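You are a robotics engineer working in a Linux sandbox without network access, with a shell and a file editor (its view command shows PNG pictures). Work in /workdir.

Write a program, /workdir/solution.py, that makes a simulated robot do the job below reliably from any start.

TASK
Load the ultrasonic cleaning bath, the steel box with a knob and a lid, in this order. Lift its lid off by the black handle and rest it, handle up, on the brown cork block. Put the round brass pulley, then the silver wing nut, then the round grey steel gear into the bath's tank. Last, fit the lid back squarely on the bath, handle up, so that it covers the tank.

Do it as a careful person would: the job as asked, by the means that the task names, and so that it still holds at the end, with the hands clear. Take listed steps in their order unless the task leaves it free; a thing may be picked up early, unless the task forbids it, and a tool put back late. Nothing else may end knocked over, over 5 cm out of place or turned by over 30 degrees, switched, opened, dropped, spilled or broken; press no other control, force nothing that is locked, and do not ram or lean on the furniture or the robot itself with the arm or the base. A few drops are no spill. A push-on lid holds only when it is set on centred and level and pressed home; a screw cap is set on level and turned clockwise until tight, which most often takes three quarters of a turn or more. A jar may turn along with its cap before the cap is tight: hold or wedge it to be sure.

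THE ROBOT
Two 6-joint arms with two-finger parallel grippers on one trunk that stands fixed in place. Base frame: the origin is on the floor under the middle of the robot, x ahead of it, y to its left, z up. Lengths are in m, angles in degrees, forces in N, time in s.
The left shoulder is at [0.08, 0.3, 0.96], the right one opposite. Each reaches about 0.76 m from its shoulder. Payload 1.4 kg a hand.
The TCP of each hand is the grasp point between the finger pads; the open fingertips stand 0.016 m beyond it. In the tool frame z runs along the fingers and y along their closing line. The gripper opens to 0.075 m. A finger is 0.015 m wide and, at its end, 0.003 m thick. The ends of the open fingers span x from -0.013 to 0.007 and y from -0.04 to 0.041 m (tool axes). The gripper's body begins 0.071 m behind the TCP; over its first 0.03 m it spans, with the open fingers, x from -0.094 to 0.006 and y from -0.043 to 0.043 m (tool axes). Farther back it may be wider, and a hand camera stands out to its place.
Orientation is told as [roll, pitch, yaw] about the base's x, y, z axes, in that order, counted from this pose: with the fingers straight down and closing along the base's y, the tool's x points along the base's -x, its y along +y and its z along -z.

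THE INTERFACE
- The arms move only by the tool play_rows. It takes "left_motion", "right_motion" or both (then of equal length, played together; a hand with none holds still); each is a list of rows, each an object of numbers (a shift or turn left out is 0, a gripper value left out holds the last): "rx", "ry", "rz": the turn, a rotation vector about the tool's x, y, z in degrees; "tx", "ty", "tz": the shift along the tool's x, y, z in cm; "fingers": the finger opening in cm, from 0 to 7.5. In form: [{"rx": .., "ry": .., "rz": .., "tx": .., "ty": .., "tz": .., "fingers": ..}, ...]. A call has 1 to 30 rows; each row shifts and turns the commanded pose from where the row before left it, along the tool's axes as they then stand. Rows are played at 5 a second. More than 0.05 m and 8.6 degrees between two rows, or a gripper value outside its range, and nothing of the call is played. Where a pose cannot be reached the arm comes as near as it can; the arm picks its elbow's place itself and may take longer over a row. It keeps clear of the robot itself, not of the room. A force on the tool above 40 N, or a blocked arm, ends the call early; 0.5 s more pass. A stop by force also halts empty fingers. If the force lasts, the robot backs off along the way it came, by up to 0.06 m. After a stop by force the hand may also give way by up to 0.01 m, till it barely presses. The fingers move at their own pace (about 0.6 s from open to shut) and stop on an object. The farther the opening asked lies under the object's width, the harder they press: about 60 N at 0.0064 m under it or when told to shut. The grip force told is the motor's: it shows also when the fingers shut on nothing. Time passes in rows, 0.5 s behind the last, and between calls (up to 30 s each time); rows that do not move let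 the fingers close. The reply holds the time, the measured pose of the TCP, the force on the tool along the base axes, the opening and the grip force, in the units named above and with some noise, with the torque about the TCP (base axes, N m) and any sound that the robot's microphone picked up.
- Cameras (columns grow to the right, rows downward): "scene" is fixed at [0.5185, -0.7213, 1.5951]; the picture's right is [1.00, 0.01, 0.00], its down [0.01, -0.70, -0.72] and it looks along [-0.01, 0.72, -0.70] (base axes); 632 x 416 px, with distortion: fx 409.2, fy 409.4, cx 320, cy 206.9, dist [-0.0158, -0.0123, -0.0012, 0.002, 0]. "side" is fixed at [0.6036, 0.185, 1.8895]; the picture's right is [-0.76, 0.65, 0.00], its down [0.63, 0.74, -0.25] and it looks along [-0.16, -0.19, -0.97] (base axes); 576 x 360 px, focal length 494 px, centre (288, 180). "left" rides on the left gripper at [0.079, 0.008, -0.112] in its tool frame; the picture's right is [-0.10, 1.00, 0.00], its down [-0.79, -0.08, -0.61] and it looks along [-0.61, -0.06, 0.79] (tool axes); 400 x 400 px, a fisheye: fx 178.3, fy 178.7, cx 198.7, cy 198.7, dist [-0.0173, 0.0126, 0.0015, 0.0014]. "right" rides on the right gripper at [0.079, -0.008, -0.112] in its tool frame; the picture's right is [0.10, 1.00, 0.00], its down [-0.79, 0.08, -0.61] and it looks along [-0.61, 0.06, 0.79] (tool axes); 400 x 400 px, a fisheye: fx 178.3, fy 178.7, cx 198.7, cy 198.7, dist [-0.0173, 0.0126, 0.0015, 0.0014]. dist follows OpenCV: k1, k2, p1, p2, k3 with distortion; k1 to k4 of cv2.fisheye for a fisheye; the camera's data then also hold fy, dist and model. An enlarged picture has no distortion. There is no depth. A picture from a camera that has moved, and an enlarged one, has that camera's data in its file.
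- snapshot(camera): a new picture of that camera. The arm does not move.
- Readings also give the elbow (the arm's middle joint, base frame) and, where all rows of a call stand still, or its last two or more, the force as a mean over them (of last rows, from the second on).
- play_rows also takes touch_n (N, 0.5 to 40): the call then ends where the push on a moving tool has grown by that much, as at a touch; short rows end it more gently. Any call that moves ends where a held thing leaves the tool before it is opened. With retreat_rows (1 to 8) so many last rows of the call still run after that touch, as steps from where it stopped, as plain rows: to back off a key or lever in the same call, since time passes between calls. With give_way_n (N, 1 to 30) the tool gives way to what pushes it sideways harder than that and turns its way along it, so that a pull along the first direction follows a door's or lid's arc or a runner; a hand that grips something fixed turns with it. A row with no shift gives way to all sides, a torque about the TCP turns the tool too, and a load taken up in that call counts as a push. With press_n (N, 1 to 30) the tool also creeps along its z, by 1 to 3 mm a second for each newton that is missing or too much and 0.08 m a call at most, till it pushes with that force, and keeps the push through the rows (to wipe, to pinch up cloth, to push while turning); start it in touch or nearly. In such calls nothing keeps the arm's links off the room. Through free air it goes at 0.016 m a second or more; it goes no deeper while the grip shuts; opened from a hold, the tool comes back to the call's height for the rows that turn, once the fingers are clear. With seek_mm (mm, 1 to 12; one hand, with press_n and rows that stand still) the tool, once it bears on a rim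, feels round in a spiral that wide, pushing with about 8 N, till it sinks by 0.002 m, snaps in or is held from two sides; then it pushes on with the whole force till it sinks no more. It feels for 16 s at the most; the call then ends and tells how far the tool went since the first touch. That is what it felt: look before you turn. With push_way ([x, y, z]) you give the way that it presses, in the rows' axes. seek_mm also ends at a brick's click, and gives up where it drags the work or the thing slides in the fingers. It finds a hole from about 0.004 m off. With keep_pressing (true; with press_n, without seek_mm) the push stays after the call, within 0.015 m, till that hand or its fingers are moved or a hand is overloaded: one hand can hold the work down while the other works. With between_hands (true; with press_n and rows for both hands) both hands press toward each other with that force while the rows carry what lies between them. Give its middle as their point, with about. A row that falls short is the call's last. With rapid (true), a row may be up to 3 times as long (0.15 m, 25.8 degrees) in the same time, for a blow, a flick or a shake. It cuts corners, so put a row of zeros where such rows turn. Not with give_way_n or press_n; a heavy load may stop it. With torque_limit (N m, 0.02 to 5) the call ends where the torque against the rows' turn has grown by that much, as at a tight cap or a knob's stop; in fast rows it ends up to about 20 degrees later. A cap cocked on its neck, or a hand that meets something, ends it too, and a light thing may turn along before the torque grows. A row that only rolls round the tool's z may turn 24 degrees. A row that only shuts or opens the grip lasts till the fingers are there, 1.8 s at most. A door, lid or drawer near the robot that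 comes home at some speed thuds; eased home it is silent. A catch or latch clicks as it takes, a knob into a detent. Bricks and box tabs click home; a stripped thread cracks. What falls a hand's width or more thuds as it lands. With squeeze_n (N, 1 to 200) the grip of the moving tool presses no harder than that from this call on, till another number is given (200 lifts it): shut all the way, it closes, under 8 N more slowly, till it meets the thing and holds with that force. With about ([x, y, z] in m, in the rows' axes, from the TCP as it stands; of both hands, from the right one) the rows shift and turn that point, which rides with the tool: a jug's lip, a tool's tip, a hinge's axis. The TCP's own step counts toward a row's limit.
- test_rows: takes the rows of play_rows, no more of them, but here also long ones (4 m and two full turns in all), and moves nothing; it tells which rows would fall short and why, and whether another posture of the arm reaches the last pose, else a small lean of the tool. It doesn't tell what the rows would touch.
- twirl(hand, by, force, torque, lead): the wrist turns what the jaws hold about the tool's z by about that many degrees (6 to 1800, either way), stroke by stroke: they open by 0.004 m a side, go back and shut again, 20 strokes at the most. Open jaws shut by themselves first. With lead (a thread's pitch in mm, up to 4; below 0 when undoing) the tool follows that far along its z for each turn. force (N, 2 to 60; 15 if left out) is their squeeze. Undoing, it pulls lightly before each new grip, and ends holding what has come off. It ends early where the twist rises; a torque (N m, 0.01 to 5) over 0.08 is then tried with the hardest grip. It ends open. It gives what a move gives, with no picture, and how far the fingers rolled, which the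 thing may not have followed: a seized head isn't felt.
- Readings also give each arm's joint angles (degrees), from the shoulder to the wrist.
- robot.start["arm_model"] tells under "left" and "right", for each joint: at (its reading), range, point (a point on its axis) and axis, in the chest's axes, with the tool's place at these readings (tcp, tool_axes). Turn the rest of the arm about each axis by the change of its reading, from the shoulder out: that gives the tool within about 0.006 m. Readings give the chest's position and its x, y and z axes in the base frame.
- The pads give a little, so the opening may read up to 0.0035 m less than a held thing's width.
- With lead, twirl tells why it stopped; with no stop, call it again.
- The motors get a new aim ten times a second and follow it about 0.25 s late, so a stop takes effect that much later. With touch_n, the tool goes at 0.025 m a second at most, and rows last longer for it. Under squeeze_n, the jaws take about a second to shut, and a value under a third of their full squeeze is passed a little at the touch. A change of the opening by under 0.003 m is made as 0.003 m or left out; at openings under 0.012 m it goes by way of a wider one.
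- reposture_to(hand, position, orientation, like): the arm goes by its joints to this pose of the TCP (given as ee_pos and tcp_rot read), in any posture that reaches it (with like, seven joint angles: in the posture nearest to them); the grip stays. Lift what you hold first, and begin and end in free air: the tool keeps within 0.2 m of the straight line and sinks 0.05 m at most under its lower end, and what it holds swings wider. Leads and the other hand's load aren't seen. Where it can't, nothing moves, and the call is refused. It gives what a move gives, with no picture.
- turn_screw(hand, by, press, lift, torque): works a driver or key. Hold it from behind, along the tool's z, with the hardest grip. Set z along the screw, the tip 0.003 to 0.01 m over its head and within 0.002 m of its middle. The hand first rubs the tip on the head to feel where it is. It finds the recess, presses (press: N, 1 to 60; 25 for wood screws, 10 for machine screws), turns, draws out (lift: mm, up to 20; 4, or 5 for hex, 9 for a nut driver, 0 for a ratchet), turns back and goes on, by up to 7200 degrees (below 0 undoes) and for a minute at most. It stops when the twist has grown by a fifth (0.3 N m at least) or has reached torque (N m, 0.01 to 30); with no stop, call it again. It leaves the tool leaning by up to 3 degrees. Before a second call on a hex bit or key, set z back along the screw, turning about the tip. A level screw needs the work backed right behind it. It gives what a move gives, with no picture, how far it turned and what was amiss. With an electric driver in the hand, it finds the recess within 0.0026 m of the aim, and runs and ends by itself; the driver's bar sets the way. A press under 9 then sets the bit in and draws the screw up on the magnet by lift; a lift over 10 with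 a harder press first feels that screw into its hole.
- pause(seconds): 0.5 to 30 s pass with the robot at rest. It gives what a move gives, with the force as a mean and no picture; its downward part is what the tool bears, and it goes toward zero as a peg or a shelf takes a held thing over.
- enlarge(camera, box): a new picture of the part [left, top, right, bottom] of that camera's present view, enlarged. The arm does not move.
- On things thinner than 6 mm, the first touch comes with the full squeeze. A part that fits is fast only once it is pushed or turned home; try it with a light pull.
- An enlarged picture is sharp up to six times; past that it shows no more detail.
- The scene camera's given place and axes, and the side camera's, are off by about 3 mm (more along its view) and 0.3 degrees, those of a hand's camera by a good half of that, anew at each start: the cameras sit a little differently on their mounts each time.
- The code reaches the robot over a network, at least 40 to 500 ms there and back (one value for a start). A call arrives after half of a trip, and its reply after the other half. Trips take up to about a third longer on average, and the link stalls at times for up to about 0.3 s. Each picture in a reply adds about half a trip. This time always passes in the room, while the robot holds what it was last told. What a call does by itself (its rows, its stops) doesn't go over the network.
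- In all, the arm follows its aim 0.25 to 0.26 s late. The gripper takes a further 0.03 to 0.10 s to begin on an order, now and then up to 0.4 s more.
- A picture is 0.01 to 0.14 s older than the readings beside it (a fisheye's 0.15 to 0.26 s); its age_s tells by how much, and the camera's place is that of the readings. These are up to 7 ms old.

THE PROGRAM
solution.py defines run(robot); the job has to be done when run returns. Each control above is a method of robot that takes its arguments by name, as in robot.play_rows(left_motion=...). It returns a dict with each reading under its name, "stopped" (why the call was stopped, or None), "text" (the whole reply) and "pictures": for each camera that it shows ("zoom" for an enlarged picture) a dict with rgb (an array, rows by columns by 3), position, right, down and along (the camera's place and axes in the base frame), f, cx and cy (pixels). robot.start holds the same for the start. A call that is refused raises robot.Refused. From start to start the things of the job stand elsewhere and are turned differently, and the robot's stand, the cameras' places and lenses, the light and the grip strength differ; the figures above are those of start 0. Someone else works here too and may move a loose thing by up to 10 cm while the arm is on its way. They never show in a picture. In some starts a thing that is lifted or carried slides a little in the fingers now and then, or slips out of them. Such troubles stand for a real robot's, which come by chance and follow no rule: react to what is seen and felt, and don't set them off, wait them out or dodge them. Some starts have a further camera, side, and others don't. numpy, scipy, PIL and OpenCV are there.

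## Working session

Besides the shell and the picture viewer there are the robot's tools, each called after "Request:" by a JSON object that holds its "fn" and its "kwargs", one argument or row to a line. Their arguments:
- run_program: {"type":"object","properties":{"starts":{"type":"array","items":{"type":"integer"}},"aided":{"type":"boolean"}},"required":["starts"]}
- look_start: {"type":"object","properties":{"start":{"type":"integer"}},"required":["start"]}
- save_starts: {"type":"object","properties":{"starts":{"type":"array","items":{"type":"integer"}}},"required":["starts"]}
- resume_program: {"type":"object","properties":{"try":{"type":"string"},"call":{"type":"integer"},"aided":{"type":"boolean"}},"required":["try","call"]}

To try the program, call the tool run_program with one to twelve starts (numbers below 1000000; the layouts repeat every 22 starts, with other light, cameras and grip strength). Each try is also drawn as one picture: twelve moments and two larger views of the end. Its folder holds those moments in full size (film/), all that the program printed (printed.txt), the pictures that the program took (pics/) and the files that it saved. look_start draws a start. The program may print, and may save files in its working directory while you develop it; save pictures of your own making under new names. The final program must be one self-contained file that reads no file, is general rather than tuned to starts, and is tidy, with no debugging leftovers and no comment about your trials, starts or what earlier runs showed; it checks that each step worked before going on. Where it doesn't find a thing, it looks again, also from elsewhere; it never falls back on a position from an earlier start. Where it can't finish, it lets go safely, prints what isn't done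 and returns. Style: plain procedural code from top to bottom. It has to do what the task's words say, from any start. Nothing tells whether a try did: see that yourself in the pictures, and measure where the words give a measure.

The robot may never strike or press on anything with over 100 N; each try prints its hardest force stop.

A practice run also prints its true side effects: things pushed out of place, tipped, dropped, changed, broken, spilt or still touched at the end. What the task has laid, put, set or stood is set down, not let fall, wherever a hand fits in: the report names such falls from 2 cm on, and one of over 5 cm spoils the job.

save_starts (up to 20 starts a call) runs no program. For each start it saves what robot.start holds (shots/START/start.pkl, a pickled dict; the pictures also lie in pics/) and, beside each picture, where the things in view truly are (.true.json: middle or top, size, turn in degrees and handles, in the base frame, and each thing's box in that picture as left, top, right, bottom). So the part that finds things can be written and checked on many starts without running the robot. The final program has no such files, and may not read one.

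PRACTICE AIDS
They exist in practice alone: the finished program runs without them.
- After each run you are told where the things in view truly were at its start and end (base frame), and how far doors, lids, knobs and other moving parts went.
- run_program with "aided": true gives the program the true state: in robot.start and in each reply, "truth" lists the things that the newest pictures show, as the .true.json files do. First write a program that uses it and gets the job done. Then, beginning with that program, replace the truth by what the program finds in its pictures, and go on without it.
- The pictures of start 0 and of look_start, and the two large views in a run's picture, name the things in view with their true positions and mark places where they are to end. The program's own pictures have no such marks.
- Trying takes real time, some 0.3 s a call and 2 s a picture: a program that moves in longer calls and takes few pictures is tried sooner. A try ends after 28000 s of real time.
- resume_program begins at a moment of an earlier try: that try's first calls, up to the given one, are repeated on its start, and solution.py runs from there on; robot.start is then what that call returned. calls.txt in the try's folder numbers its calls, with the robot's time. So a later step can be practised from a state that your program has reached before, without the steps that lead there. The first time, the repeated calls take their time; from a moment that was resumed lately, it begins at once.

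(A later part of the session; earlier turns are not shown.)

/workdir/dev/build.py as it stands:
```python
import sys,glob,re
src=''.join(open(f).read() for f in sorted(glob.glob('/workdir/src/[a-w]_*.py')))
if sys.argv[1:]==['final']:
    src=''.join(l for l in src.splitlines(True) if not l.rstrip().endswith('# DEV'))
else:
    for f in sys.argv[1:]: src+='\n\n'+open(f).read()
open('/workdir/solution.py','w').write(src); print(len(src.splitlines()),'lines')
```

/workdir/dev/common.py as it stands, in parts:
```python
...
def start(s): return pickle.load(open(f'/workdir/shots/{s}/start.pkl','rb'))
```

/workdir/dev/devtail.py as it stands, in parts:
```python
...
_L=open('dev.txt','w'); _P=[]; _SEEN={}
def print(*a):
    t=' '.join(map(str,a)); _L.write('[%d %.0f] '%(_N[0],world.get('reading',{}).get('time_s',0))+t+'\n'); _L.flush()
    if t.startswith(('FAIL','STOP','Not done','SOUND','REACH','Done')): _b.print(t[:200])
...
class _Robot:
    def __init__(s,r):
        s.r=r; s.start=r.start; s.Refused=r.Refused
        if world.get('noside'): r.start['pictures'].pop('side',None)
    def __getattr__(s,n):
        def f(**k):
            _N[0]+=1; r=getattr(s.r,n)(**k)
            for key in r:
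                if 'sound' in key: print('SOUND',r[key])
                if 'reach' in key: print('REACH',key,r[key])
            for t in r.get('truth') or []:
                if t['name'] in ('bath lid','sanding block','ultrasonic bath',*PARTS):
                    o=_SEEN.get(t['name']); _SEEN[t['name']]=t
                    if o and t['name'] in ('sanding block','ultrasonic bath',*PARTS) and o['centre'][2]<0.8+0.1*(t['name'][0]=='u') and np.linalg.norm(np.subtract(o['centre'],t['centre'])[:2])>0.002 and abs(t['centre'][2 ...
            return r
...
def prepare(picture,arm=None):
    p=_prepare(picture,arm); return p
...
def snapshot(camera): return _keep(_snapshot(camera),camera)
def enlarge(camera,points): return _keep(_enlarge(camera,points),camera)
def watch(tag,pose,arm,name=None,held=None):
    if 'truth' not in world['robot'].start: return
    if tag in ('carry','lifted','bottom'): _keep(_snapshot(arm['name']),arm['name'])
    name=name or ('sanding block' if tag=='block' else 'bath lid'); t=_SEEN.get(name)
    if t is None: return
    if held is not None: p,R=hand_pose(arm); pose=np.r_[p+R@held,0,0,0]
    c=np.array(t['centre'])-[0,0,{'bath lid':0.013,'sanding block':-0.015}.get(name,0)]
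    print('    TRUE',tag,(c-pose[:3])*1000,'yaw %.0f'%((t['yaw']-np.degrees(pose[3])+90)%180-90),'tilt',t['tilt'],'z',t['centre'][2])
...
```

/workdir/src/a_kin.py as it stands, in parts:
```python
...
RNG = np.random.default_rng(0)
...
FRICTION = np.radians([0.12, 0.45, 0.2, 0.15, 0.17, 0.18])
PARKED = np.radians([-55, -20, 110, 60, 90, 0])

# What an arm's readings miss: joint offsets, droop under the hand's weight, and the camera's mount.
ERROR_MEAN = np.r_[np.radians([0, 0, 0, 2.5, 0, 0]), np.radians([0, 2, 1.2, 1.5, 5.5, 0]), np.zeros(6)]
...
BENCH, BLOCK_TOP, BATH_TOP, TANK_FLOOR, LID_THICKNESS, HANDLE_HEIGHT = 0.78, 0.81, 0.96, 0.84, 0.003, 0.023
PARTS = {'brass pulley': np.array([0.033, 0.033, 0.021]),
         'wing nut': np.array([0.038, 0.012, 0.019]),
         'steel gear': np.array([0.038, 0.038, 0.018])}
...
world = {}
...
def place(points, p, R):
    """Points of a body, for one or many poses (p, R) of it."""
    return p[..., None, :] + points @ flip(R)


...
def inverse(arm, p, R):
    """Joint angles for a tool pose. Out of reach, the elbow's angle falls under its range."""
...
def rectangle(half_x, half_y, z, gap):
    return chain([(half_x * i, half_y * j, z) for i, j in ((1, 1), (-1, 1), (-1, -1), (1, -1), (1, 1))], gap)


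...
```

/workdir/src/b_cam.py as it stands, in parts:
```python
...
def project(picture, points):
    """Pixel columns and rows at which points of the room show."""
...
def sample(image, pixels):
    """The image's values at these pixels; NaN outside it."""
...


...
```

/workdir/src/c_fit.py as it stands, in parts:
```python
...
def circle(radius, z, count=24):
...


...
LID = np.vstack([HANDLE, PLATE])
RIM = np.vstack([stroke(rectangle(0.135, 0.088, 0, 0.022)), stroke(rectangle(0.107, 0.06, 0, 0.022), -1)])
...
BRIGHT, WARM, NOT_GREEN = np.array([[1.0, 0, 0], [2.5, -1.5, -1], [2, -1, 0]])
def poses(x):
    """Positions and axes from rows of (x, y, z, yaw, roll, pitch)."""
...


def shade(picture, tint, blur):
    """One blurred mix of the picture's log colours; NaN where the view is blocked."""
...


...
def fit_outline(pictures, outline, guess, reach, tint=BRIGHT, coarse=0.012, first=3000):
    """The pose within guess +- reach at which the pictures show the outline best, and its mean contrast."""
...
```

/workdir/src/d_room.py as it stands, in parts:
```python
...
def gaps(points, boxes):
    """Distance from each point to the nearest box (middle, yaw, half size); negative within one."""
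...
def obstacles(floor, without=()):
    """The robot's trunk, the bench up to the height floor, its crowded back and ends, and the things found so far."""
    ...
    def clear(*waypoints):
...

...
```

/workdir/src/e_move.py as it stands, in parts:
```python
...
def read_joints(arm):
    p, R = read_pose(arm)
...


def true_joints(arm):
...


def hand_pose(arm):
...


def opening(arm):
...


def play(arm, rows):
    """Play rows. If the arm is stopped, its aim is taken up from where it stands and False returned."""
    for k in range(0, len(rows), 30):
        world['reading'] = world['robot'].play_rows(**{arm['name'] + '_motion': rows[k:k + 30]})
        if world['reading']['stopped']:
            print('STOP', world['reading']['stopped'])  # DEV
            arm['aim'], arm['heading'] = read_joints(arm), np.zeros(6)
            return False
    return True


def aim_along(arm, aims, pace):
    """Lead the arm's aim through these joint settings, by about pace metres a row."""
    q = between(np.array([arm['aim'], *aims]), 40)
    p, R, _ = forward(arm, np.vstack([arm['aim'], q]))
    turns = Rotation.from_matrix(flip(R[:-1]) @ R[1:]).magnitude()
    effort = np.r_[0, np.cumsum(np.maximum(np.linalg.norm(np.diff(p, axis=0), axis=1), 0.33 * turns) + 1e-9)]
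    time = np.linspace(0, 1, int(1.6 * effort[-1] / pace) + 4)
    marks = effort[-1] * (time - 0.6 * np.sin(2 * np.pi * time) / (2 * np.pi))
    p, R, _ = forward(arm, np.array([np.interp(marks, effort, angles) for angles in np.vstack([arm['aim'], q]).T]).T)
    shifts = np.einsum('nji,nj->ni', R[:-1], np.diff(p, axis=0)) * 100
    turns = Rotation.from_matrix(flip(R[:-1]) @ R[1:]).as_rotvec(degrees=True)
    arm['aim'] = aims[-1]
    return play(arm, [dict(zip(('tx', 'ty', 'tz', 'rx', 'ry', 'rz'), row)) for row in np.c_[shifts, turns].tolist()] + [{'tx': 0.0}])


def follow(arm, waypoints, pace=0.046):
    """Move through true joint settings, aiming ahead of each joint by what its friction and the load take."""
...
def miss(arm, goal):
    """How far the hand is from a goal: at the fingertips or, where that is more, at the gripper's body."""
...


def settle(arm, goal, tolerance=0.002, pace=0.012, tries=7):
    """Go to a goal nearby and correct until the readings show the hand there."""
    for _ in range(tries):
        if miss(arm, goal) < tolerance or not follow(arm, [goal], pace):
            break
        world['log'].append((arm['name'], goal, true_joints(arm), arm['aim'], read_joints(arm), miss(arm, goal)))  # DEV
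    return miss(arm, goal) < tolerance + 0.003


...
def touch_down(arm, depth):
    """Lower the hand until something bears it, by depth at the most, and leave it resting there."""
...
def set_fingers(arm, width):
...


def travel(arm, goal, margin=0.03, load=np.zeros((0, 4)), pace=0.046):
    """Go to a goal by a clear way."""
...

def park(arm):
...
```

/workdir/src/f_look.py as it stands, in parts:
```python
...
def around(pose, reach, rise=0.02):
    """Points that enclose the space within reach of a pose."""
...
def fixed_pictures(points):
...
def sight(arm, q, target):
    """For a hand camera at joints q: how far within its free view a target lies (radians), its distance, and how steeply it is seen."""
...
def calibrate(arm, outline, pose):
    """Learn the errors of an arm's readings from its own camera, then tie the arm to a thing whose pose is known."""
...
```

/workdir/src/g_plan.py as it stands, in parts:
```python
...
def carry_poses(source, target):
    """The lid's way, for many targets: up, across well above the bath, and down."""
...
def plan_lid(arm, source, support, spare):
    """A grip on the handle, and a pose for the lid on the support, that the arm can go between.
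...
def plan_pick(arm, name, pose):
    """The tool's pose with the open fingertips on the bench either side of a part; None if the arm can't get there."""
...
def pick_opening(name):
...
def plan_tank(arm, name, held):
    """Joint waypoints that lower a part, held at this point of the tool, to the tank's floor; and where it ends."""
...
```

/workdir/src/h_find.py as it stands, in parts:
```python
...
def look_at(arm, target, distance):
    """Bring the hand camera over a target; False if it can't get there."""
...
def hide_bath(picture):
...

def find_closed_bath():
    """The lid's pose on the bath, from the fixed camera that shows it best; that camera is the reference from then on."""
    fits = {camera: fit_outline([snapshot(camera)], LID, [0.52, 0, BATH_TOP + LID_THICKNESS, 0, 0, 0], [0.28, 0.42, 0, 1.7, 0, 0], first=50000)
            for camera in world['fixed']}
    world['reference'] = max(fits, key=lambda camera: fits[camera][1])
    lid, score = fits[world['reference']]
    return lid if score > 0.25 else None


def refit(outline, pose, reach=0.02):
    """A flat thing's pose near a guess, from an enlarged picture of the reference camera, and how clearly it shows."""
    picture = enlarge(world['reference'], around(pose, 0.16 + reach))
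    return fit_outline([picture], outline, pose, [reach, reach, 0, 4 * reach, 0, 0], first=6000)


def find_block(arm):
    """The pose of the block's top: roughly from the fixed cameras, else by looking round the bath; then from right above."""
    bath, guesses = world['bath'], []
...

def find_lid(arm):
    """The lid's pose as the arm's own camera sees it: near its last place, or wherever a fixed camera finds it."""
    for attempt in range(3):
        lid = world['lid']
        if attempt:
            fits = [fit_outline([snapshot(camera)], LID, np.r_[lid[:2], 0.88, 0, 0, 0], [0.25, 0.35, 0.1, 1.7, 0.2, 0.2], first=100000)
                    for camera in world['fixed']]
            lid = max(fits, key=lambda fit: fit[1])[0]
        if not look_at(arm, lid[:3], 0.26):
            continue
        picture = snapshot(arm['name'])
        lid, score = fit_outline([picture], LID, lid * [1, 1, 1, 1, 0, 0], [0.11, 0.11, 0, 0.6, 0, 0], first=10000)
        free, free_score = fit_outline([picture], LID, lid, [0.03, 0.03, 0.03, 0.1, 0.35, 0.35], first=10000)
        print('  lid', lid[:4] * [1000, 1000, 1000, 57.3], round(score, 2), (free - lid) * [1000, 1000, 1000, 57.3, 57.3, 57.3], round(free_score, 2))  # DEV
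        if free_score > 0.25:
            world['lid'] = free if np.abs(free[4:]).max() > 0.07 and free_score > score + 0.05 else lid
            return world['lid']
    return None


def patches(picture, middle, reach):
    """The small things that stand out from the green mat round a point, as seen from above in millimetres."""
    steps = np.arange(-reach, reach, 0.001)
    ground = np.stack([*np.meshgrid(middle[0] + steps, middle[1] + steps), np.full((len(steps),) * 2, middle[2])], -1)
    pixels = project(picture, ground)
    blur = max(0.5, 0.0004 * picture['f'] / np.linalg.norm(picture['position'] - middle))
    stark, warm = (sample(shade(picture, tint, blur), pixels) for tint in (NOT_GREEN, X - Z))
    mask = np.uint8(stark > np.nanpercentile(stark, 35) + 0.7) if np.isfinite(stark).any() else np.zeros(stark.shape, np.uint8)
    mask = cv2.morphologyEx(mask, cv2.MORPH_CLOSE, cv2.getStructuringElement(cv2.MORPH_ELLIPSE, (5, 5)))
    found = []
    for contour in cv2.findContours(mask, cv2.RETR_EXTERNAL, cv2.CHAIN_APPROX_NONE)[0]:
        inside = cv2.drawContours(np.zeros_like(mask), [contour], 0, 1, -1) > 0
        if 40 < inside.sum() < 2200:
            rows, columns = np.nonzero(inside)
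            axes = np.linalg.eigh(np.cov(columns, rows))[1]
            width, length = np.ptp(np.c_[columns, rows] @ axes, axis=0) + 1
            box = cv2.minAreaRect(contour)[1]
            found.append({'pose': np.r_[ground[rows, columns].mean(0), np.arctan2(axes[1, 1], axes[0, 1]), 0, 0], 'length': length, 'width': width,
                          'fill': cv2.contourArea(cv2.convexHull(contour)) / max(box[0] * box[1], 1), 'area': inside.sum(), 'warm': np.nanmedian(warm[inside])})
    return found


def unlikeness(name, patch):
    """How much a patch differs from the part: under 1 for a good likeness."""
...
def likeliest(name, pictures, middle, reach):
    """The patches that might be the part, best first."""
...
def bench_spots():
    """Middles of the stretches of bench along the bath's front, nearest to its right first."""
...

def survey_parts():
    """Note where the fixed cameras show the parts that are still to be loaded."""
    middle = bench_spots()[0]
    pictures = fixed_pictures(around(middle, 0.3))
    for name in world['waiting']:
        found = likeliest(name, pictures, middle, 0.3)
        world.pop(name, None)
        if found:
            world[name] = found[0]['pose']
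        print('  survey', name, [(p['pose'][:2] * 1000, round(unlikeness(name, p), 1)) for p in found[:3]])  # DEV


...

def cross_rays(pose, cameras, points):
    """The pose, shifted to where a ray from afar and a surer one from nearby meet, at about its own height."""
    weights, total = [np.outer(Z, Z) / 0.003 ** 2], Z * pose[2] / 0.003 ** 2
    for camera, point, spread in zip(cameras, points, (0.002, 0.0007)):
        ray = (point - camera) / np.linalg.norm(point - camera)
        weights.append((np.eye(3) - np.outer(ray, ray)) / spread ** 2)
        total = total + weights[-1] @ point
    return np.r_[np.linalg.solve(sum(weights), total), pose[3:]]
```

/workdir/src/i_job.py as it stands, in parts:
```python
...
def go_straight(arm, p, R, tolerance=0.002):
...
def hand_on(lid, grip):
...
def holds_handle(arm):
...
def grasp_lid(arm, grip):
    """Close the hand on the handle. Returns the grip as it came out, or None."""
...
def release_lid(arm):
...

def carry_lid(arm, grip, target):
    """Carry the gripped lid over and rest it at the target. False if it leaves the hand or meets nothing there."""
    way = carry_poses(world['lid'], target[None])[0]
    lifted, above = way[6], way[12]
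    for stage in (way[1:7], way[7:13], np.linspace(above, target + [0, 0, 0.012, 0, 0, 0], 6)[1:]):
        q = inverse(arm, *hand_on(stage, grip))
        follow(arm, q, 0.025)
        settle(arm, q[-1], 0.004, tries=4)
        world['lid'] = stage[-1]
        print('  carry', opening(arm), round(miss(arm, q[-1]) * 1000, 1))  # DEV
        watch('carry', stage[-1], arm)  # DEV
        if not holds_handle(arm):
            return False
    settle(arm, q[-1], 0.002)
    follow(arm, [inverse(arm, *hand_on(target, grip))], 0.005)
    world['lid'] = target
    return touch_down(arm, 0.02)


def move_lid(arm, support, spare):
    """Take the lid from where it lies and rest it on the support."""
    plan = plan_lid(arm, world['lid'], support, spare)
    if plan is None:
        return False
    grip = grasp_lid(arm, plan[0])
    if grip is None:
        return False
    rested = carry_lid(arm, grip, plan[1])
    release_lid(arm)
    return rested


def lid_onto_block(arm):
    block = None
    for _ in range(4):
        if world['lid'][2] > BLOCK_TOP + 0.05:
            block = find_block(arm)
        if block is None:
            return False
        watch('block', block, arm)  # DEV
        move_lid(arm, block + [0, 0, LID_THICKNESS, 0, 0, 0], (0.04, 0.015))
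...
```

```bash
cd /workdir && python3 - <<'E'
def sub(f,a,b):
    s=open(f).read(); assert a in s,(f,a); open(f,'w').write(s.replace(a,b))
def between(f,a,b,new):
    s=open(f).read(); i=s.index(a); j=s.index(b,i) if b else len(s); open(f,'w').write(s[:i]+new+s[j:])

between('src/e_move.py','def play(','def aim_along','''def play(arm, rows):
    """Play rows. If they are refused or stopped, the arm's aim is taken up from where it stands and False returned."""
    for k in range(0, len(rows), 30):
        try:
            world['reading'] = world['robot'].play_rows(**{arm['name'] + '_motion': rows[k:k + 30]})
            stopped = world['reading']['stopped']
        except world['robot'].Refused as refusal:
            stopped = str(refusal)
        if stopped:
            print('STOP', stopped, np.degrees(read_joints(arm)), opening(arm))  # DEV
            arm['aim'], arm['heading'] = read_joints(arm), np.zeros(6)
            return False
    return True


''')
sub('src/e_move.py',"        world['log'].append((arm['name'], goal, true_joints(arm), arm['aim'], read_joints(arm), miss(arm, goal)))  # DEV\n","")

between('src/h_find.py','def find_closed_bath','def refit','''def find_closed_bath():
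    """The lid's pose on the bath. The fixed camera that shows it best is the reference from then on."""
    for cameras in (world['fixed'], world['fixed'] + list(world['arms'])):
        fits = {camera: fit_outline([snapshot(camera)], LID, [0.52, 0, BATH_TOP + LID_THICKNESS, 0, 0, 0], [0.28, 0.42, 0, 1.7, 0, 0], first=50000)
                for camera in cameras}
        world['reference'] = max(world['fixed'], key=lambda camera: fits[camera][1])
        lid, score = max(fits.values(), key=lambda fit: fit[1])
        print('closed', {c: round(f[1], 2) for c, f in fits.items()})  # DEV
        if score > 0.25:
            return lid
        for arm in world['arms'].values():
            p, R = hand_pose(arm)
            follow(arm, [inverse(arm, np.r_[p[:2], 1.03], R), LOOKOUT])
    return None


''')
between('src/h_find.py','def find_lid','def patches','''def find_lid(arm):
    """The lid's pose as the arm's own camera sees it: near its last place, or wherever a fixed camera finds it."""
    levels = np.array([BENCH, BLOCK_TOP, BATH_TOP]) + LID_THICKNESS
    for attempt in range(3):
        lid = world['lid']
        if attempt:
            park(arm)
            fits = [fit_outline([snapshot(camera)], LID, np.r_[lid[:2], 0.88, 0, 0, 0], [0.25, 0.35, 0.1, 1.7, 0.3, 0.3], first=100000)
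                    for camera in world['fixed']]
            lid = max(fits, key=lambda fit: fit[1])[0]
        if not look_at(arm, lid[:3], 0.26):
            continue
        picture = snapshot(arm['name'])
        flat, flat_score = max((fit_outline([picture], LID, np.r_[lid[:2], z, lid[3], 0, 0], [0.12, 0.12, 0, 1.6, 0, 0], first=20000) for z in levels),
                               key=lambda fit: fit[1])
        free, free_score = fit_outline([picture], LID, flat, [0.04, 0.04, 0.05, 0.2, 0.45, 0.45], first=30000)
        print('  lid', flat[:4] * [1000, 1000, 1000, 57.3], round(flat_score, 2), (free - flat) * [1000, 1000, 1000, 57.3, 57.3, 57.3], round(free_score, 2))  # DEV
        if max(flat_score, free_score) > 0.28:
            world['lid'] = free if np.abs(free[4:]).max() > 0.05 and free_score > flat_score + 0.03 else flat
            return world['lid']
    return None


''')
between('src/h_find.py','def survey_parts','def cross_rays','''def note_parts(pictures, middle, reach, limit):
    """Note where the pictures show the parts that are still to be loaded."""
    for name in world['waiting']:
        found = likeliest(name, pictures, middle, reach)
        if found and unlikeness(name, found[0]) < limit:
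            world[name] = found[0]['pose']
        print('  note', name, [(p['pose'][:2] * 1000, round(unlikeness(name, p), 1)) for p in found[:3]])  # DEV


def find_part(arm, name):
    """Note the part's pose as seen from right above, and return the camera's place. None if it isn't seen anywhere."""
    for spot in ([world[name][:3]] if name in world else []) + bench_spots():
        if not look_at(arm, spot, 0.2):
            continue
        overview = snapshot(arm['name'])
        note_parts([overview], spot, 0.18, 1.0)
        for patch in likeliest(name, [overview], spot, 0.18)[:2]:
            middle = patch['pose'][:3]
            if sight(arm, true_joints(arm)[None], middle)[2][0] < 0.9 and not look_at(arm, middle, 0.2):
                continue
            picture = enlarge(arm['name'], around(middle, 0.035, 0.01))
            found = likeliest(name, [picture], middle, 0.04)
            print('  close', name, [(p['pose'][:4] * [1000, 1000, 1000, 57.3], p['length'].round(), p['width'].round(), p['area'], round(p['warm'], 2), round(p['fill'], 2), round(unlikeness(name, p), 1)) for p in found[:1]])  # DEV
            if found and unlikeness(name, found[0]) < 1.3:
                world[name] = found[0]['pose']
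                return picture['position']
    world.pop(name, None)
    return None


def find_shared_spot(arm, name):
    """A pose on bare mat at which both arms can handle the part; None if none is seen."""
    arms, bath = list(world['arms'].values()), world['bath']
    spots = RNG.uniform([bath[0] - 0.13, -0.3, BENCH, -np.pi, 0, 0], [bath[0] + 0.05, 0.3, BENCH, np.pi, 0, 0], (600, 6))
    spots = spots[gaps(spots[:, :3], obstacles(BENCH - 0.1, (name,))) > 0.06]
    spots = spots[np.argsort(np.max([np.linalg.norm(spots[:, :3] - each['base'], axis=1) for each in arms], 0))]
    disc = np.vstack([circle(radius, 0) for radius in np.arange(0, 0.036, 0.005)])
    for middle in spots[:60:20]:
        if not look_at(arm, middle[:3], 0.22):
            continue
        picture = hide_bath(snapshot(arm['name']))
        stark = sample(shade(picture, NOT_GREEN, 0.7), project(picture, spots[:, None, :3] + disc))
        near = np.linalg.norm((spots - middle)[:, :2], axis=1) < 0.12
        bare = near & (np.abs(stark - np.nanpercentile(stark[near], 35)).max(1) < 0.5)
        print('  shared', middle[:2], near.sum(), bare.sum())  # DEV
        for spot in spots[bare][:8]:
            if all(plan_pick(each, name, spot) for each in arms):
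                return spot + [0, 0, 0.008, 0, 0, 0]
    return None


def look_into_tank(arm):
    """Check the bath's place with the arm's own camera, and return how its floor looks; None if it isn't seen."""
    bath = world['bath']
    if not look_at(arm, np.r_[bath[:2], TANK_FLOOR], 0.28):
        return None
    picture = snapshot(arm['name'])
    seen, score = fit_outline([picture], RIM, bath, [0.03, 0.03, 0, 0.1, 0, 0], first=8000)
    print('  rim', (seen - bath)[:4] * [1000, 1000, 1000, 57.3], round(score, 2))  # DEV
    return enlarge(arm['name'], place(rectangle(0.107, 0.06, TANK_FLOOR - BATH_TOP, 0.02), *poses(seen)))


''')
sub('src/a_kin.py',"PARKED = np.radians([-55, -20, 110, 60, 90, 0])","PARKED = np.radians([-55, -20, 110, 60, 90, 0])\nLOOKOUT = np.radians([-10, -20, 90, 50, 90, -60])")

between('src/i_job.py','def carry_lid',None,'''def carry_lid(arm, grip, target):
    """Carry the gripped lid over and rest it at the target. False if it leaves the hand, is held up or meets nothing there."""
    way = carry_poses(world['lid'], target[None])[0]
    for stage in (way[1:7], way[7:13], np.linspace(way[12], target + [0, 0, 0.012, 0, 0, 0], 6)[1:]):
        q = inverse(arm, *hand_on(stage, grip))
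        arrived = (follow(arm, q, 0.025) or holds_handle(arm)) and settle(arm, q[-1], 0.003)
        p, R = hand_pose(arm)
        R = R @ grip[1].T
        world['lid'] = np.r_[p - R @ grip[0], stage[-1, 3] + Rotation.from_matrix(R @ poses(stage[-1])[1].T).as_rotvec()[2], 0, 0]
        print('  carry', opening(arm), round(miss(arm, q[-1]) * 1000, 1))  # DEV
        watch('carry', stage[-1], arm)  # DEV
        if not (arrived and holds_handle(arm)):
            return False
    follow(arm, [inverse(arm, *hand_on(target, grip))], 0.005)
    world['lid'] = target
    return touch_down(arm, 0.02)


def move_lid(arm, support, spare):
    """Take the lid from where it lies and rest it on the support; if that fails, put it back."""
    source = world['lid']
    plan = plan_lid(arm, source, support, spare)
    grip = plan and grasp_lid(arm, plan[0])
    if grip:
        if not carry_lid(arm, grip, plan[1]) and holds_handle(arm):
            carry_lid(arm, grip, source)
        if not holds_handle(arm):
            world['lid'][2] = BATH_TOP if np.linalg.norm((world['lid'] - world['bath'])[:2]) < 0.1 else BLOCK_TOP
        release_lid(arm)


def lid_onto_block(arm):
    closed = world['lid']
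    for _ in range(6):
        block = find_block(arm)
        if block is not None:
            watch('block', block, arm)  # DEV
            move_lid(arm, block + [0, 0, LID_THICKNESS, 0, 0, 0], (0.04, 0.015))
        elif world['lid'][2] < BLOCK_TOP + 0.08:
            move_lid(arm, closed, (0, 0))
        else:
            return False
        lid = find_lid(arm)
        watch('found', world['lid'], arm)  # DEV
        if lid is None:
            return False
        if abs(lid[2] - BLOCK_TOP) < 0.01 and not lid[4:].any():
            park(arm)
            rim, score = refit(RIM, closed - [0, 0, LID_THICKNESS, 0, 0, 0], 0.03)
            print('rim', (closed - rim)[:4] * [1000, 1000, 1000, 57.3], round(score, 2))  # DEV
            world['bath'], world['lid offset'] = rim, (closed - rim)[:2] / 2
            return score > 0.25
    return False


def lid_onto_bath(arm):
    for _ in range(6):
        if find_lid(arm) is None:
            return False
        watch('found', world['lid'], arm)  # DEV
        seat = world['bath'] + np.r_[world['lid offset'], LID_THICKNESS, 0, 0, 0]
        move_lid(arm, seat, (0, 0))
        park(arm)
        lid, score = refit(LID, seat, 0.03)
        print('  seat', (lid - seat)[:4] * [1000, 1000, 1000, 57.3], round(score, 2))  # DEV
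        if score > 0.25 and np.linalg.norm((lid - seat)[:2]) < 0.008 and abs(lid[3] - seat[3]) < 0.05:
            return True
    return False


# ---------------------------------------------------------------- handling the parts

def holds_part(arm):
    return opening(arm) > 0.0012


def pick(arm, name, above):
    """Lift a part that a camera has just seen from above. Returns where it is in the tool's axes, or None."""
    part = world[name]
    plan = plan_pick(arm, name, part)
    if plan is None:
        return None
    p, R = plan
    set_fingers(arm, pick_opening(name))
    near = inverse(arm, p + 0.045 * Z, R)
    if not (travel(arm, near, 0.025) and settle(arm, near, 0.003)):
        return None
    picture = enlarge(arm['name'], around(part, 0.03, 0.015))
    found = [] if picture is None else patches(picture, part[:3], 0.05)
    found = [patch for patch in found if patch['area'] > 120 and np.linalg.norm((patch['pose'] - part)[:2]) < 0.015]
    print('  near', [((q['pose'] - part)[:2] * 1000, q['area']) for q in found])  # DEV
    watch('near', part, arm, name)  # DEV
    if not found:
        return None
    seen = cross_rays(part, (above, picture['position']), (part[:3], max(found, key=lambda patch: patch['area'])['pose'][:3]))
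    print('  crossed', (seen - part)[:3] * 1000)  # DEV
    p = p + (seen - part)[:3]
    go_straight(arm, p + 0.025 * Z, R)
    go_straight(arm, p + 0.004 * Z, R, 0.0015)
    touch_down(arm, 0.015)
    low_p, low_R = hand_pose(arm)
    held = low_R.T @ (np.r_[seen[:2], low_p[2] - p[2] + seen[2]] - low_p) * [1, 0, 1]
    set_fingers(arm, 0)
    print('  grip', opening(arm), (low_p - p) * 1000, held * 1000)  # DEV
    if not holds_part(arm):
        set_fingers(arm, pick_opening(name))
    go_straight(arm, p + 0.05 * Z, R, 0.006)
    watch('lifted', part, arm, name, held)  # DEV
    return held if holds_part(arm) and opening(arm) < pick_opening(name) - 0.004 else None


def set_down(arm, name, held, pose):
    """Rest the held part on the bench and let go of it."""
    plan = plan_pick(arm, name, pose)
    if plan and travel(arm, inverse(arm, plan[0] + 0.045 * Z, plan[1]), 0.025, np.r_[held, 0.02][None], 0.035):
        p, R = plan
        go_straight(arm, p + 0.012 * Z, R)
        touch_down(arm, 0.025)
        set_fingers(arm, pick_opening(name))
        go_straight(arm, p + 0.05 * Z, R, 0.006)
        world[name] = pose


def lower_into_tank(arm, name, held):
    """Carry a part to the tank's floor and let go there. False if that didn't come about."""
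    plan = plan_tank(arm, name, held)
    if plan is None or not travel(arm, plan[0][0], 0.025, np.r_[held, 0.02][None], 0.035):
        return False
    way, end = plan
    settle(arm, way[0], 0.003)
    snapshot(arm['name'])  # DEV
    depth = 0
    while depth < 12 and holds_part(arm):
        watch('tank', np.r_[end, 0, 0, 0], arm, name, held)  # DEV
        follow(arm, way[depth + 1:depth + 4], 0.012)
        depth += 3
        settle(arm, way[depth], 0.003, tries=3)
        print('  down', depth, round(miss(arm, way[depth]) * 1000, 1), opening(arm), world['reading'][arm['name'] + '_contact_force'])  # DEV
    watch('bottom', np.r_[end, 0, 0, 0], arm, name, held)  # DEV
    placed = holds_part(arm)
    set_fingers(arm, opening(arm) + 0.008)
    for depth in range(depth - 3, -1, -3):
        follow(arm, way[depth:depth + 3][::-1], 0.015)
        settle(arm, way[depth], 0.004, tries=2)
    if placed:
        world['loaded'].append(end)
    return placed


def take_turn(arm):
    """Put the other arm out of the way, and see that this one knows its errors."""
    if not all(park(other) for other in world['arms'].values() if other is not arm):
        return False
    return arm['calibrated'] or calibrate(arm, RIM, world['bath'])


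def load(name):
    arms = sorted(world['arms'].values(), key=lambda arm: (not arm['reaches tank'], arm['side']))
    for _ in range(8):
        arms_to_try = sorted(arms, key=lambda arm: name in world and plan_pick(arm, name, world[name]) is None)
        for arm in arms_to_try:
            above = find_part(arm, name) if take_turn(arm) else None
            if above is not None:
                break
        else:
            return False
        held = pick(arm, name, above)
        if held is None:
            continue
        source = world.pop(name)
        if not arm['reaches tank']:
            spot = find_shared_spot(arm, name)
            set_down(arm, name, held, source if spot is None else spot)
        elif lower_into_tank(arm, name, held):
            world['waiting'].remove(name)
            look_into_tank(arm)
            watch('in', np.r_[world['loaded'][-1], 0, 0, 0], arm, name)  # DEV
            return True
        elif holds_part(arm):
            set_down(arm, name, held, source)
        else:
            world[name] = np.r_[hand_pose(arm)[0][:2], source[2:]]
    return False


# ---------------------------------------------------------------- the job

def do_job():
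    """Take the steps in their order; returns those that are not done."""
    left, arms = world['arms']['left'], world['arms'].values()
    todo = ['lid on the cork block', *(name + ' in the tank' for name in PARTS), 'lid back on the bath']
    world['bath'] = world['lid'] = find_closed_bath()
    if world['lid'] is None or not all(map(park, arms)):
        return todo
    world['bath'] = world['lid'] = refit(LID, world['lid'], 0.04)[0]
    watch('closed', world['lid'], left)  # DEV
    if not (calibrate(left, LID, world['lid']) and lid_onto_block(left)):
        return todo
    for arm in arms:
        arm['reaches tank'] = plan_tank(arm, 'steel gear', 0.009 * Z) is not None
    note_parts(fixed_pictures(around(bench_spots()[0], 0.3)), bench_spots()[0], 0.3, 2.2)
    for done, name in enumerate(PARTS, 1):
        print(name)  # DEV
        if not load(name):
            return todo[done:]
    print('lid back')  # DEV
    return [] if take_turn(left) and lid_onto_bath(left) else todo[-1:]


def run(robot):
    world.clear()
    world.update(robot=robot, reading=robot.start, arms={}, loaded=[], waiting=list(PARTS))
    for name, side in (('left', 1), ('right', -1)):
        arm = {'name': name, 'side': side, 'base': np.array([0.06, 0.3 * side, 0.96]), 'error': ERROR_MEAN, 'heading': np.zeros(6), 'calibrated': False}
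        world['arms'][name], arm['aim'] = arm, read_joints(arm)
        prepare(robot.start['pictures'][name], arm)
    world['fixed'] = [camera for camera in robot.start['pictures'] if camera not in world['arms']]
    undone = do_job()
    if world['bath'] is not None:
        for arm in world['arms'].values():
            park(arm)
    print('Not done: ' + ', '.join(undone) if undone else 'Done.')
''')
sub('dev/devtail.py',"        if world.get('noside'): r.start['pictures'].pop('side',None)","        if NOSIDE and int(r.start['pictures']['scene']['rgb'].sum())%NOSIDE==0: r.start['pictures'].pop('side',None); _L.write('no side\\n')")
sub('dev/devtail.py',"_N=[0]","_N=[0]; NOSIDE=2")
sub('dev/devtail.py',"            for key in r:\n","            if r.get('stopped'): print('TEXT',r['text'][:900].replace('\\n',' | '))\n            for key in r:\n")
E
python3 dev/build.py dev/devtail.py && python3 -c "import solution" ; rm -f dev.txt
```

```text
1253 lines
```

Request:
{"fn": "run_program", "kwargs": {
  "starts": [0,6,11,9],
  "aided": true
}}

```text
start 0: the program ran to its end; ended at 86 s after 33 calls; force stops 0; side effects: none; picture: runs/012_start0/film.png
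truly, at the start (base frame, m): bath lid middle [0.59, 0.01, 0.976], turned -90.0 degrees; sanding block middle [0.541, 0.22, 0.795], turned -99.0 degrees; brass pulley middle [0.63, -0.264, 0.79], turned 68.0 degrees; wing nut middle [0.533, -0.197, 0.79], turned -122.0 degrees; steel gear middle [0.606, -0.343, 0.789], turned -12.0 degrees; ultrasonic bath middle [0.602, 0.01, 0.87], turned -90.0 degrees; ultrasonic bath power button middle [0.512, -0.085, 0.806], slid to -0.0 (shut 0.0, open 0.002); ultrasonic bath timer knob middle [0.506, -0.024, 0.812], turned to 0.0 degrees (shut 0.0, open 270.0); large screwdriver middle [0.594, 0.593, 0.792], turned -112.0 degrees; bath plug middle [0.702, -0.144, 0.8], turned -85.0 degrees; t-handle key middle [0.645, 0.535, 0.784], turned -35.0 degrees; digital scale tare button middle [0.759, -0.28, 0.799], slid to -0.0 (shut 0.0, open 0.002); bath cord middle [0.696, -0.095, 0.794]; sheet offcut middle [0.746, 0.455, 0.781], turned -90.0 degrees; small screwdriver middle [0.589, 0.656, 0.786], turned -128.0 degrees; aluminium bar middle [0.795, 0.289, 0.791], turned 87.0 degrees
truly, at the end (base frame, m): bath lid middle [0.59, 0.01, 0.976], turned -90.0 degrees; sanding block middle [0.541, 0.22, 0.795], turned -99.0 degrees; brass pulley middle [0.63, -0.264, 0.79], turned 68.0 degrees; wing nut middle [0.533, -0.197, 0.79], turned -122.0 degrees; steel gear middle [0.606, -0.343, 0.789], turned -12.0 degrees; ultrasonic bath middle [0.602, 0.01, 0.87], turned -90.0 degrees; feed handwheel middle [0.512, 0.73, 0.815], turned to 0.0 degrees (shut 0.0, open 360.0)
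truly, parts that move: ultrasonic bath power button slides from 0 (shut) to 2 (open) mm: -0 at the start, -0 to -0 on the way, -0 at the end; ultrasonic bath timer knob turns from 0 (shut) to 270 (open) degrees: 0 at the start, 0 to 0 on the way, 0 at the end; digital scale tare button slides from 0 (shut) to 2 (open) mm: -0 at the start, -0 to -0 on the way, -0 at the end; feed handwheel turns from 0 (shut) to 360 (open) degrees: 0 at the start, 0 to 0 on the way, 0 at the end; tailstock handwheel turns from 0 (shut) to 360 (open) degrees: -0 at the start, -0 to -0 on the way, -0 at the end; drill lever turns from 0 (shut) to 72 (open) degrees: -0 at the start, -0 to -0 on the way, -0 at the end; drill switch turns from 0 (shut) to 24 (open) degrees: 0 at the start, 0 to 0 on the way, 0 at the end; drill quill slides from 0 (shut) to 36 (open) mm: -0 at the start, -0 to -0 on the way, -0 at the end
Not done: lid on the cork block, brass pulley in the tank, wing nut in the tank, steel gear in the tank, lid back on the bath

start 6: the program ran to its end; ended at 469 s after 209 calls; force stops 0; side effects: none; picture: runs/012_start6/film.png
truly, at the start (base frame, m): bath lid middle [0.59, 0.21, 0.976], turned -90.0 degrees; sanding block middle [0.568, 0.536, 0.795], turned -159.0 degrees; brass pulley middle [0.626, -0.115, 0.79], turned -138.0 degrees; wing nut middle [0.474, 0.139, 0.79], turned 150.0 degrees; steel gear middle [0.631, 0.019, 0.789], turned 154.0 degrees; ultrasonic bath middle [0.602, 0.21, 0.87], turned -90.0 degrees; ultrasonic bath timer knob middle [0.506, 0.176, 0.812], turned to 0.0 degrees (shut 0.0, open 270.0); ultrasonic bath power button middle [0.512, 0.115, 0.806], slid to -0.0 (shut 0.0, open 0.002); emery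 stick middle [0.741, 0.245, 0.785], turned 85.0 degrees; bath cord middle [0.696, 0.105, 0.794]; job card middle [0.755, -0.285, 0.781], turned -96.0 degrees; bath plug middle [0.702, 0.056, 0.8], turned -85.0 degrees; measuring jug middle [0.771, -0.462, 0.845], turned -140.0 degrees; hand file middle [0.788, 0.236, 0.791], turned 94.0 degrees; digital scale tare button middle [0.759, -0.08, 0.799], slid to -0.0 (shut 0.0, open 0.002); brass bar middle [0.795, 0.446, 0.791], turned 86.0 degrees
truly, at the end (base frame, m): bath lid middle [0.571, 0.538, 0.826], turned -44.0 degrees; sanding block middle [0.568, 0.536, 0.795], turned -159.0 degrees; brass pulley middle [0.622, 0.155, 0.85], turned 51.0 degrees; wing nut middle [0.474, 0.139, 0.79], turned 150.0 degrees; steel gear middle [0.631, 0.019, 0.789], turned 154.0 degrees; ultrasonic bath middle [0.602, 0.21, 0.87], turned -90.0 degrees
truly, parts that move: ultrasonic bath timer knob turns from 0 (shut) to 270 (open) degrees: 0 at the start, 0 to 0 on the way, 0 at the end; ultrasonic bath power button slides from 0 (shut) to 2 (open) mm: -0 at the start, -0 to -0 on the way, -0 at the end; digital scale tare button slides from 0 (shut) to 2 (open) mm: -0 at the start, -0 to -0 on the way, -0 at the end; drill lever turns from 0 (shut) to 72 (open) degrees: -0 at the start, -0 to -0 on the way, -0 at the end; drill switch turns from 0 (shut) to 24 (open) degrees: 0 at the start, 0 to 0 on the way, 0 at the end; drill quill slides from 0 (shut) to 36 (open) mm: -0 at the start, -0 to -0 on the way, -0 at the end; motor shaft turns from 0 (shut) to 360 (open) degrees: -0 at the start, -0 to -0 on the way, -0 at the end; tailstock handwheel turns from 0 (shut) to 360 (open) degrees: -0 at the start, -0 to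 -0 on the way, -0 at the end
Not done: wing nut in the tank, steel gear in the tank, lid back on the bath

start 11: the program ran to its end; ended at 89 s after 33 calls; force stops 0; side effects: none; picture: runs/012_start11/film.png
truly, at the start (base frame, m): bath lid middle [0.49, 0.21, 0.976], turned -90.0 degrees; sanding block middle [0.386, 0.413, 0.795], turned 91.0 degrees; brass pulley middle [0.488, -0.1, 0.79], turned 157.0 degrees; wing nut middle [0.38, 0.101, 0.79], turned -33.0 degrees; steel gear middle [0.453, 0.028, 0.789], turned -119.0 degrees; ultrasonic bath middle [0.502, 0.21, 0.87], turned -90.0 degrees; ultrasonic bath timer knob middle [0.406, 0.176, 0.812], turned to 0.0 degrees (shut 0.0, open 270.0); ultrasonic bath power button middle [0.412, 0.115, 0.806], slid to -0.0 (shut 0.0, open 0.002); job card middle [0.655, -0.285, 0.781], turned -96.0 degrees; measuring jug middle [0.671, -0.462, 0.845], turned -140.0 degrees; emery stick middle [0.641, 0.245, 0.785], turned 85.0 degrees; digital scale tare button middle [0.659, -0.08, 0.799], slid to -0.0 (shut 0.0, open 0.002); bath cord middle [0.596, 0.105, 0.794]; ink pad middle [0.775, -0.335, 0.788], turned -90.0 degrees; inspection stamp middle [0.77, -0.24, 0.811], turned -67.0 degrees; bath plug middle [0.602, 0.056, 0.8], turned -85.0 degrees
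truly, at the end (base frame, m): bath lid middle [0.49, 0.21, 0.976], turned -90.0 degrees; sanding block middle [0.386, 0.413, 0.795], turned 91.0 degrees; brass pulley middle [0.488, -0.1, 0.79], turned 157.0 degrees; wing nut middle [0.38, 0.101, 0.79], turned -33.0 degrees; steel gear middle [0.453, 0.028, 0.789], turned -119.0 degrees; ultrasonic bath middle [0.502, 0.21, 0.87], turned -90.0 degrees; large screwdriver middle [0.494, 0.793, 0.792], turned -112.0 degrees; ultrasonic bath timer knob middle [0.406, 0.176, 0.812], turned to 0.0 degrees (shut 0.0, open 270.0)
truly, parts that move: ultrasonic bath timer knob turns from 0 (shut) to 270 (open) degrees: 0 at the start, 0 to 0 on the way, 0 at the end; ultrasonic bath power button slides from 0 (shut) to 2 (open) mm: -0 at the start, -0 to -0 on the way, -0 at the end; digital scale tare button slides from 0 (shut) to 2 (open) mm: -0 at the start, -0 to -0 on the way, -0 at the end; drill lever turns from 0 (shut) to 72 (open) degrees: -0 at the start, -0 to -0 on the way, -0 at the end; drill switch turns from 0 (shut) to 24 (open) degrees: 0 at the start, 0 to 0 on the way, 0 at the end; drill quill slides from 0 (shut) to 36 (open) mm: -0 at the start, -0 to -0 on the way, -0 at the end; drill chuck turns from 0 (shut) to 360 (open) degrees: 0 at the start, 0 to 0 on the way, 0 at the end; tailstock handwheel turns from 0 (shut) to 360 (open) degrees: -0 at the start, -0 to -0 on the way, -0 at the end
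Not done: lid on the cork block, brass pulley in the tank, wing nut in the tank, steel gear in the tank, lid back on the bath

start 9: the program ran to its end; ended at 667 s after 264 calls; force stops 0; side effects: bath plug was pushed out of place; bath was pushed out of place; greasy gear was dropped, not set down; steel gear was let fall 10 cm into its place; picture: runs/012_start9/film.png
truly, at the start (base frame, m): bath lid middle [0.595, -0.079, 0.976], turned -94.0 degrees; sanding block middle [0.525, 0.236, 0.795], turned 151.0 degrees; brass pulley middle [0.565, -0.373, 0.79], turned 87.0 degrees; wing nut middle [0.506, -0.422, 0.79], turned 34.0 degrees; steel gear middle [0.502, -0.349, 0.789], turned -21.0 degrees; ultrasonic bath middle [0.607, -0.08, 0.87], turned -94.0 degrees; ultrasonic bath power button middle [0.511, -0.168, 0.806], slid to -0.0 (shut 0.0, open 0.002); ultrasonic bath timer knob middle [0.508, -0.107, 0.812], turned to 0.0 degrees (shut 0.0, open 270.0); large screwdriver middle [0.594, 0.493, 0.792], turned -112.0 degrees; t-handle key middle [0.645, 0.435, 0.784], turned -35.0 degrees; bath plug middle [0.702, -0.243, 0.8], turned -83.0 degrees; small screwdriver middle [0.589, 0.556, 0.786], turned -128.0 degrees; bath cord middle [0.698, -0.193, 0.795]; black lever middle [0.655, 0.502, 0.787], turned -162.0 degrees; feed handwheel middle [0.512, 0.63, 0.815], turned to 0.0 degrees (shut 0.0, open 360.0); tailstock handwheel middle [0.576, 0.612, 0.883], turned to -0.0 degrees (shut 0.0, open 360.0)
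truly, at the end (base frame, m): bath lid middle [0.604, -0.08, 0.976], turned -91.0 degrees; sanding block middle [0.518, 0.248, 0.795], turned 151.0 degrees; brass pulley middle [0.697, -0.054, 0.85], turned -164.0 degrees; wing nut middle [0.677, 0.039, 0.85], turned -72.0 degrees; steel gear middle [0.66, 0.002, 0.849], turned 76.0 degrees; ultrasonic bath middle [0.642, 0.0, 0.87], turned -74.0 degrees; cross slide handwheel middle [0.434, 0.753, 0.827], turned to -0.0 degrees (shut 0.0, open 360.0); feed handwheel middle [0.512, 0.63, 0.815], turned to 0.0 degrees (shut 0.0, open 360.0); tailstock handwheel middle [0.576, 0.612, 0.883], turned to -0.0 degrees (shut 0.0, open 360.0); cross slide middle [0.522, 0.743, 0.849], slid to -0.0 (shut -0.022, open 0.009)
truly, parts that move: ultrasonic bath power button slides from 0 (shut) to 2 (open) mm: -0 at the start, -0 to -0 on the way, -0 at the end; ultrasonic bath timer knob turns from 0 (shut) to 270 (open) degrees: 0 at the start, 0 to 0 on the way, 0 at the end; feed handwheel turns from 0 (shut) to 360 (open) degrees: 0 at the start, 0 to 0 on the way, 0 at the end; tailstock handwheel turns from 0 (shut) to 360 (open) degrees: -0 at the start, -0 to -0 on the way, -0 at the end; digital scale tare button slides from 0 (shut) to 2 (open) mm: -0 at the start, -0 to -0 on the way, -0 at the end; cross slide handwheel turns from 0 (shut) to 360 (open) degrees: -0 at the start, -0 to -0 on the way, -0 at the end; cross slide slides from -22 (shut) to 9 (open) mm: -0 at the start, -0 to -0 on the way, -0 at the end; lathe carriage slides from -66 (shut) to 18 (open) mm: 0 at the start, 0 to 0 on the way, 0 at the end
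STOP stopped in row 30 (right hand): the arm was blocked (hand on something outside); the commanded pose is now the measured one [  3.8  47.3  69.5 -14.   53.6 -18.9] 0.0365
Done.
```

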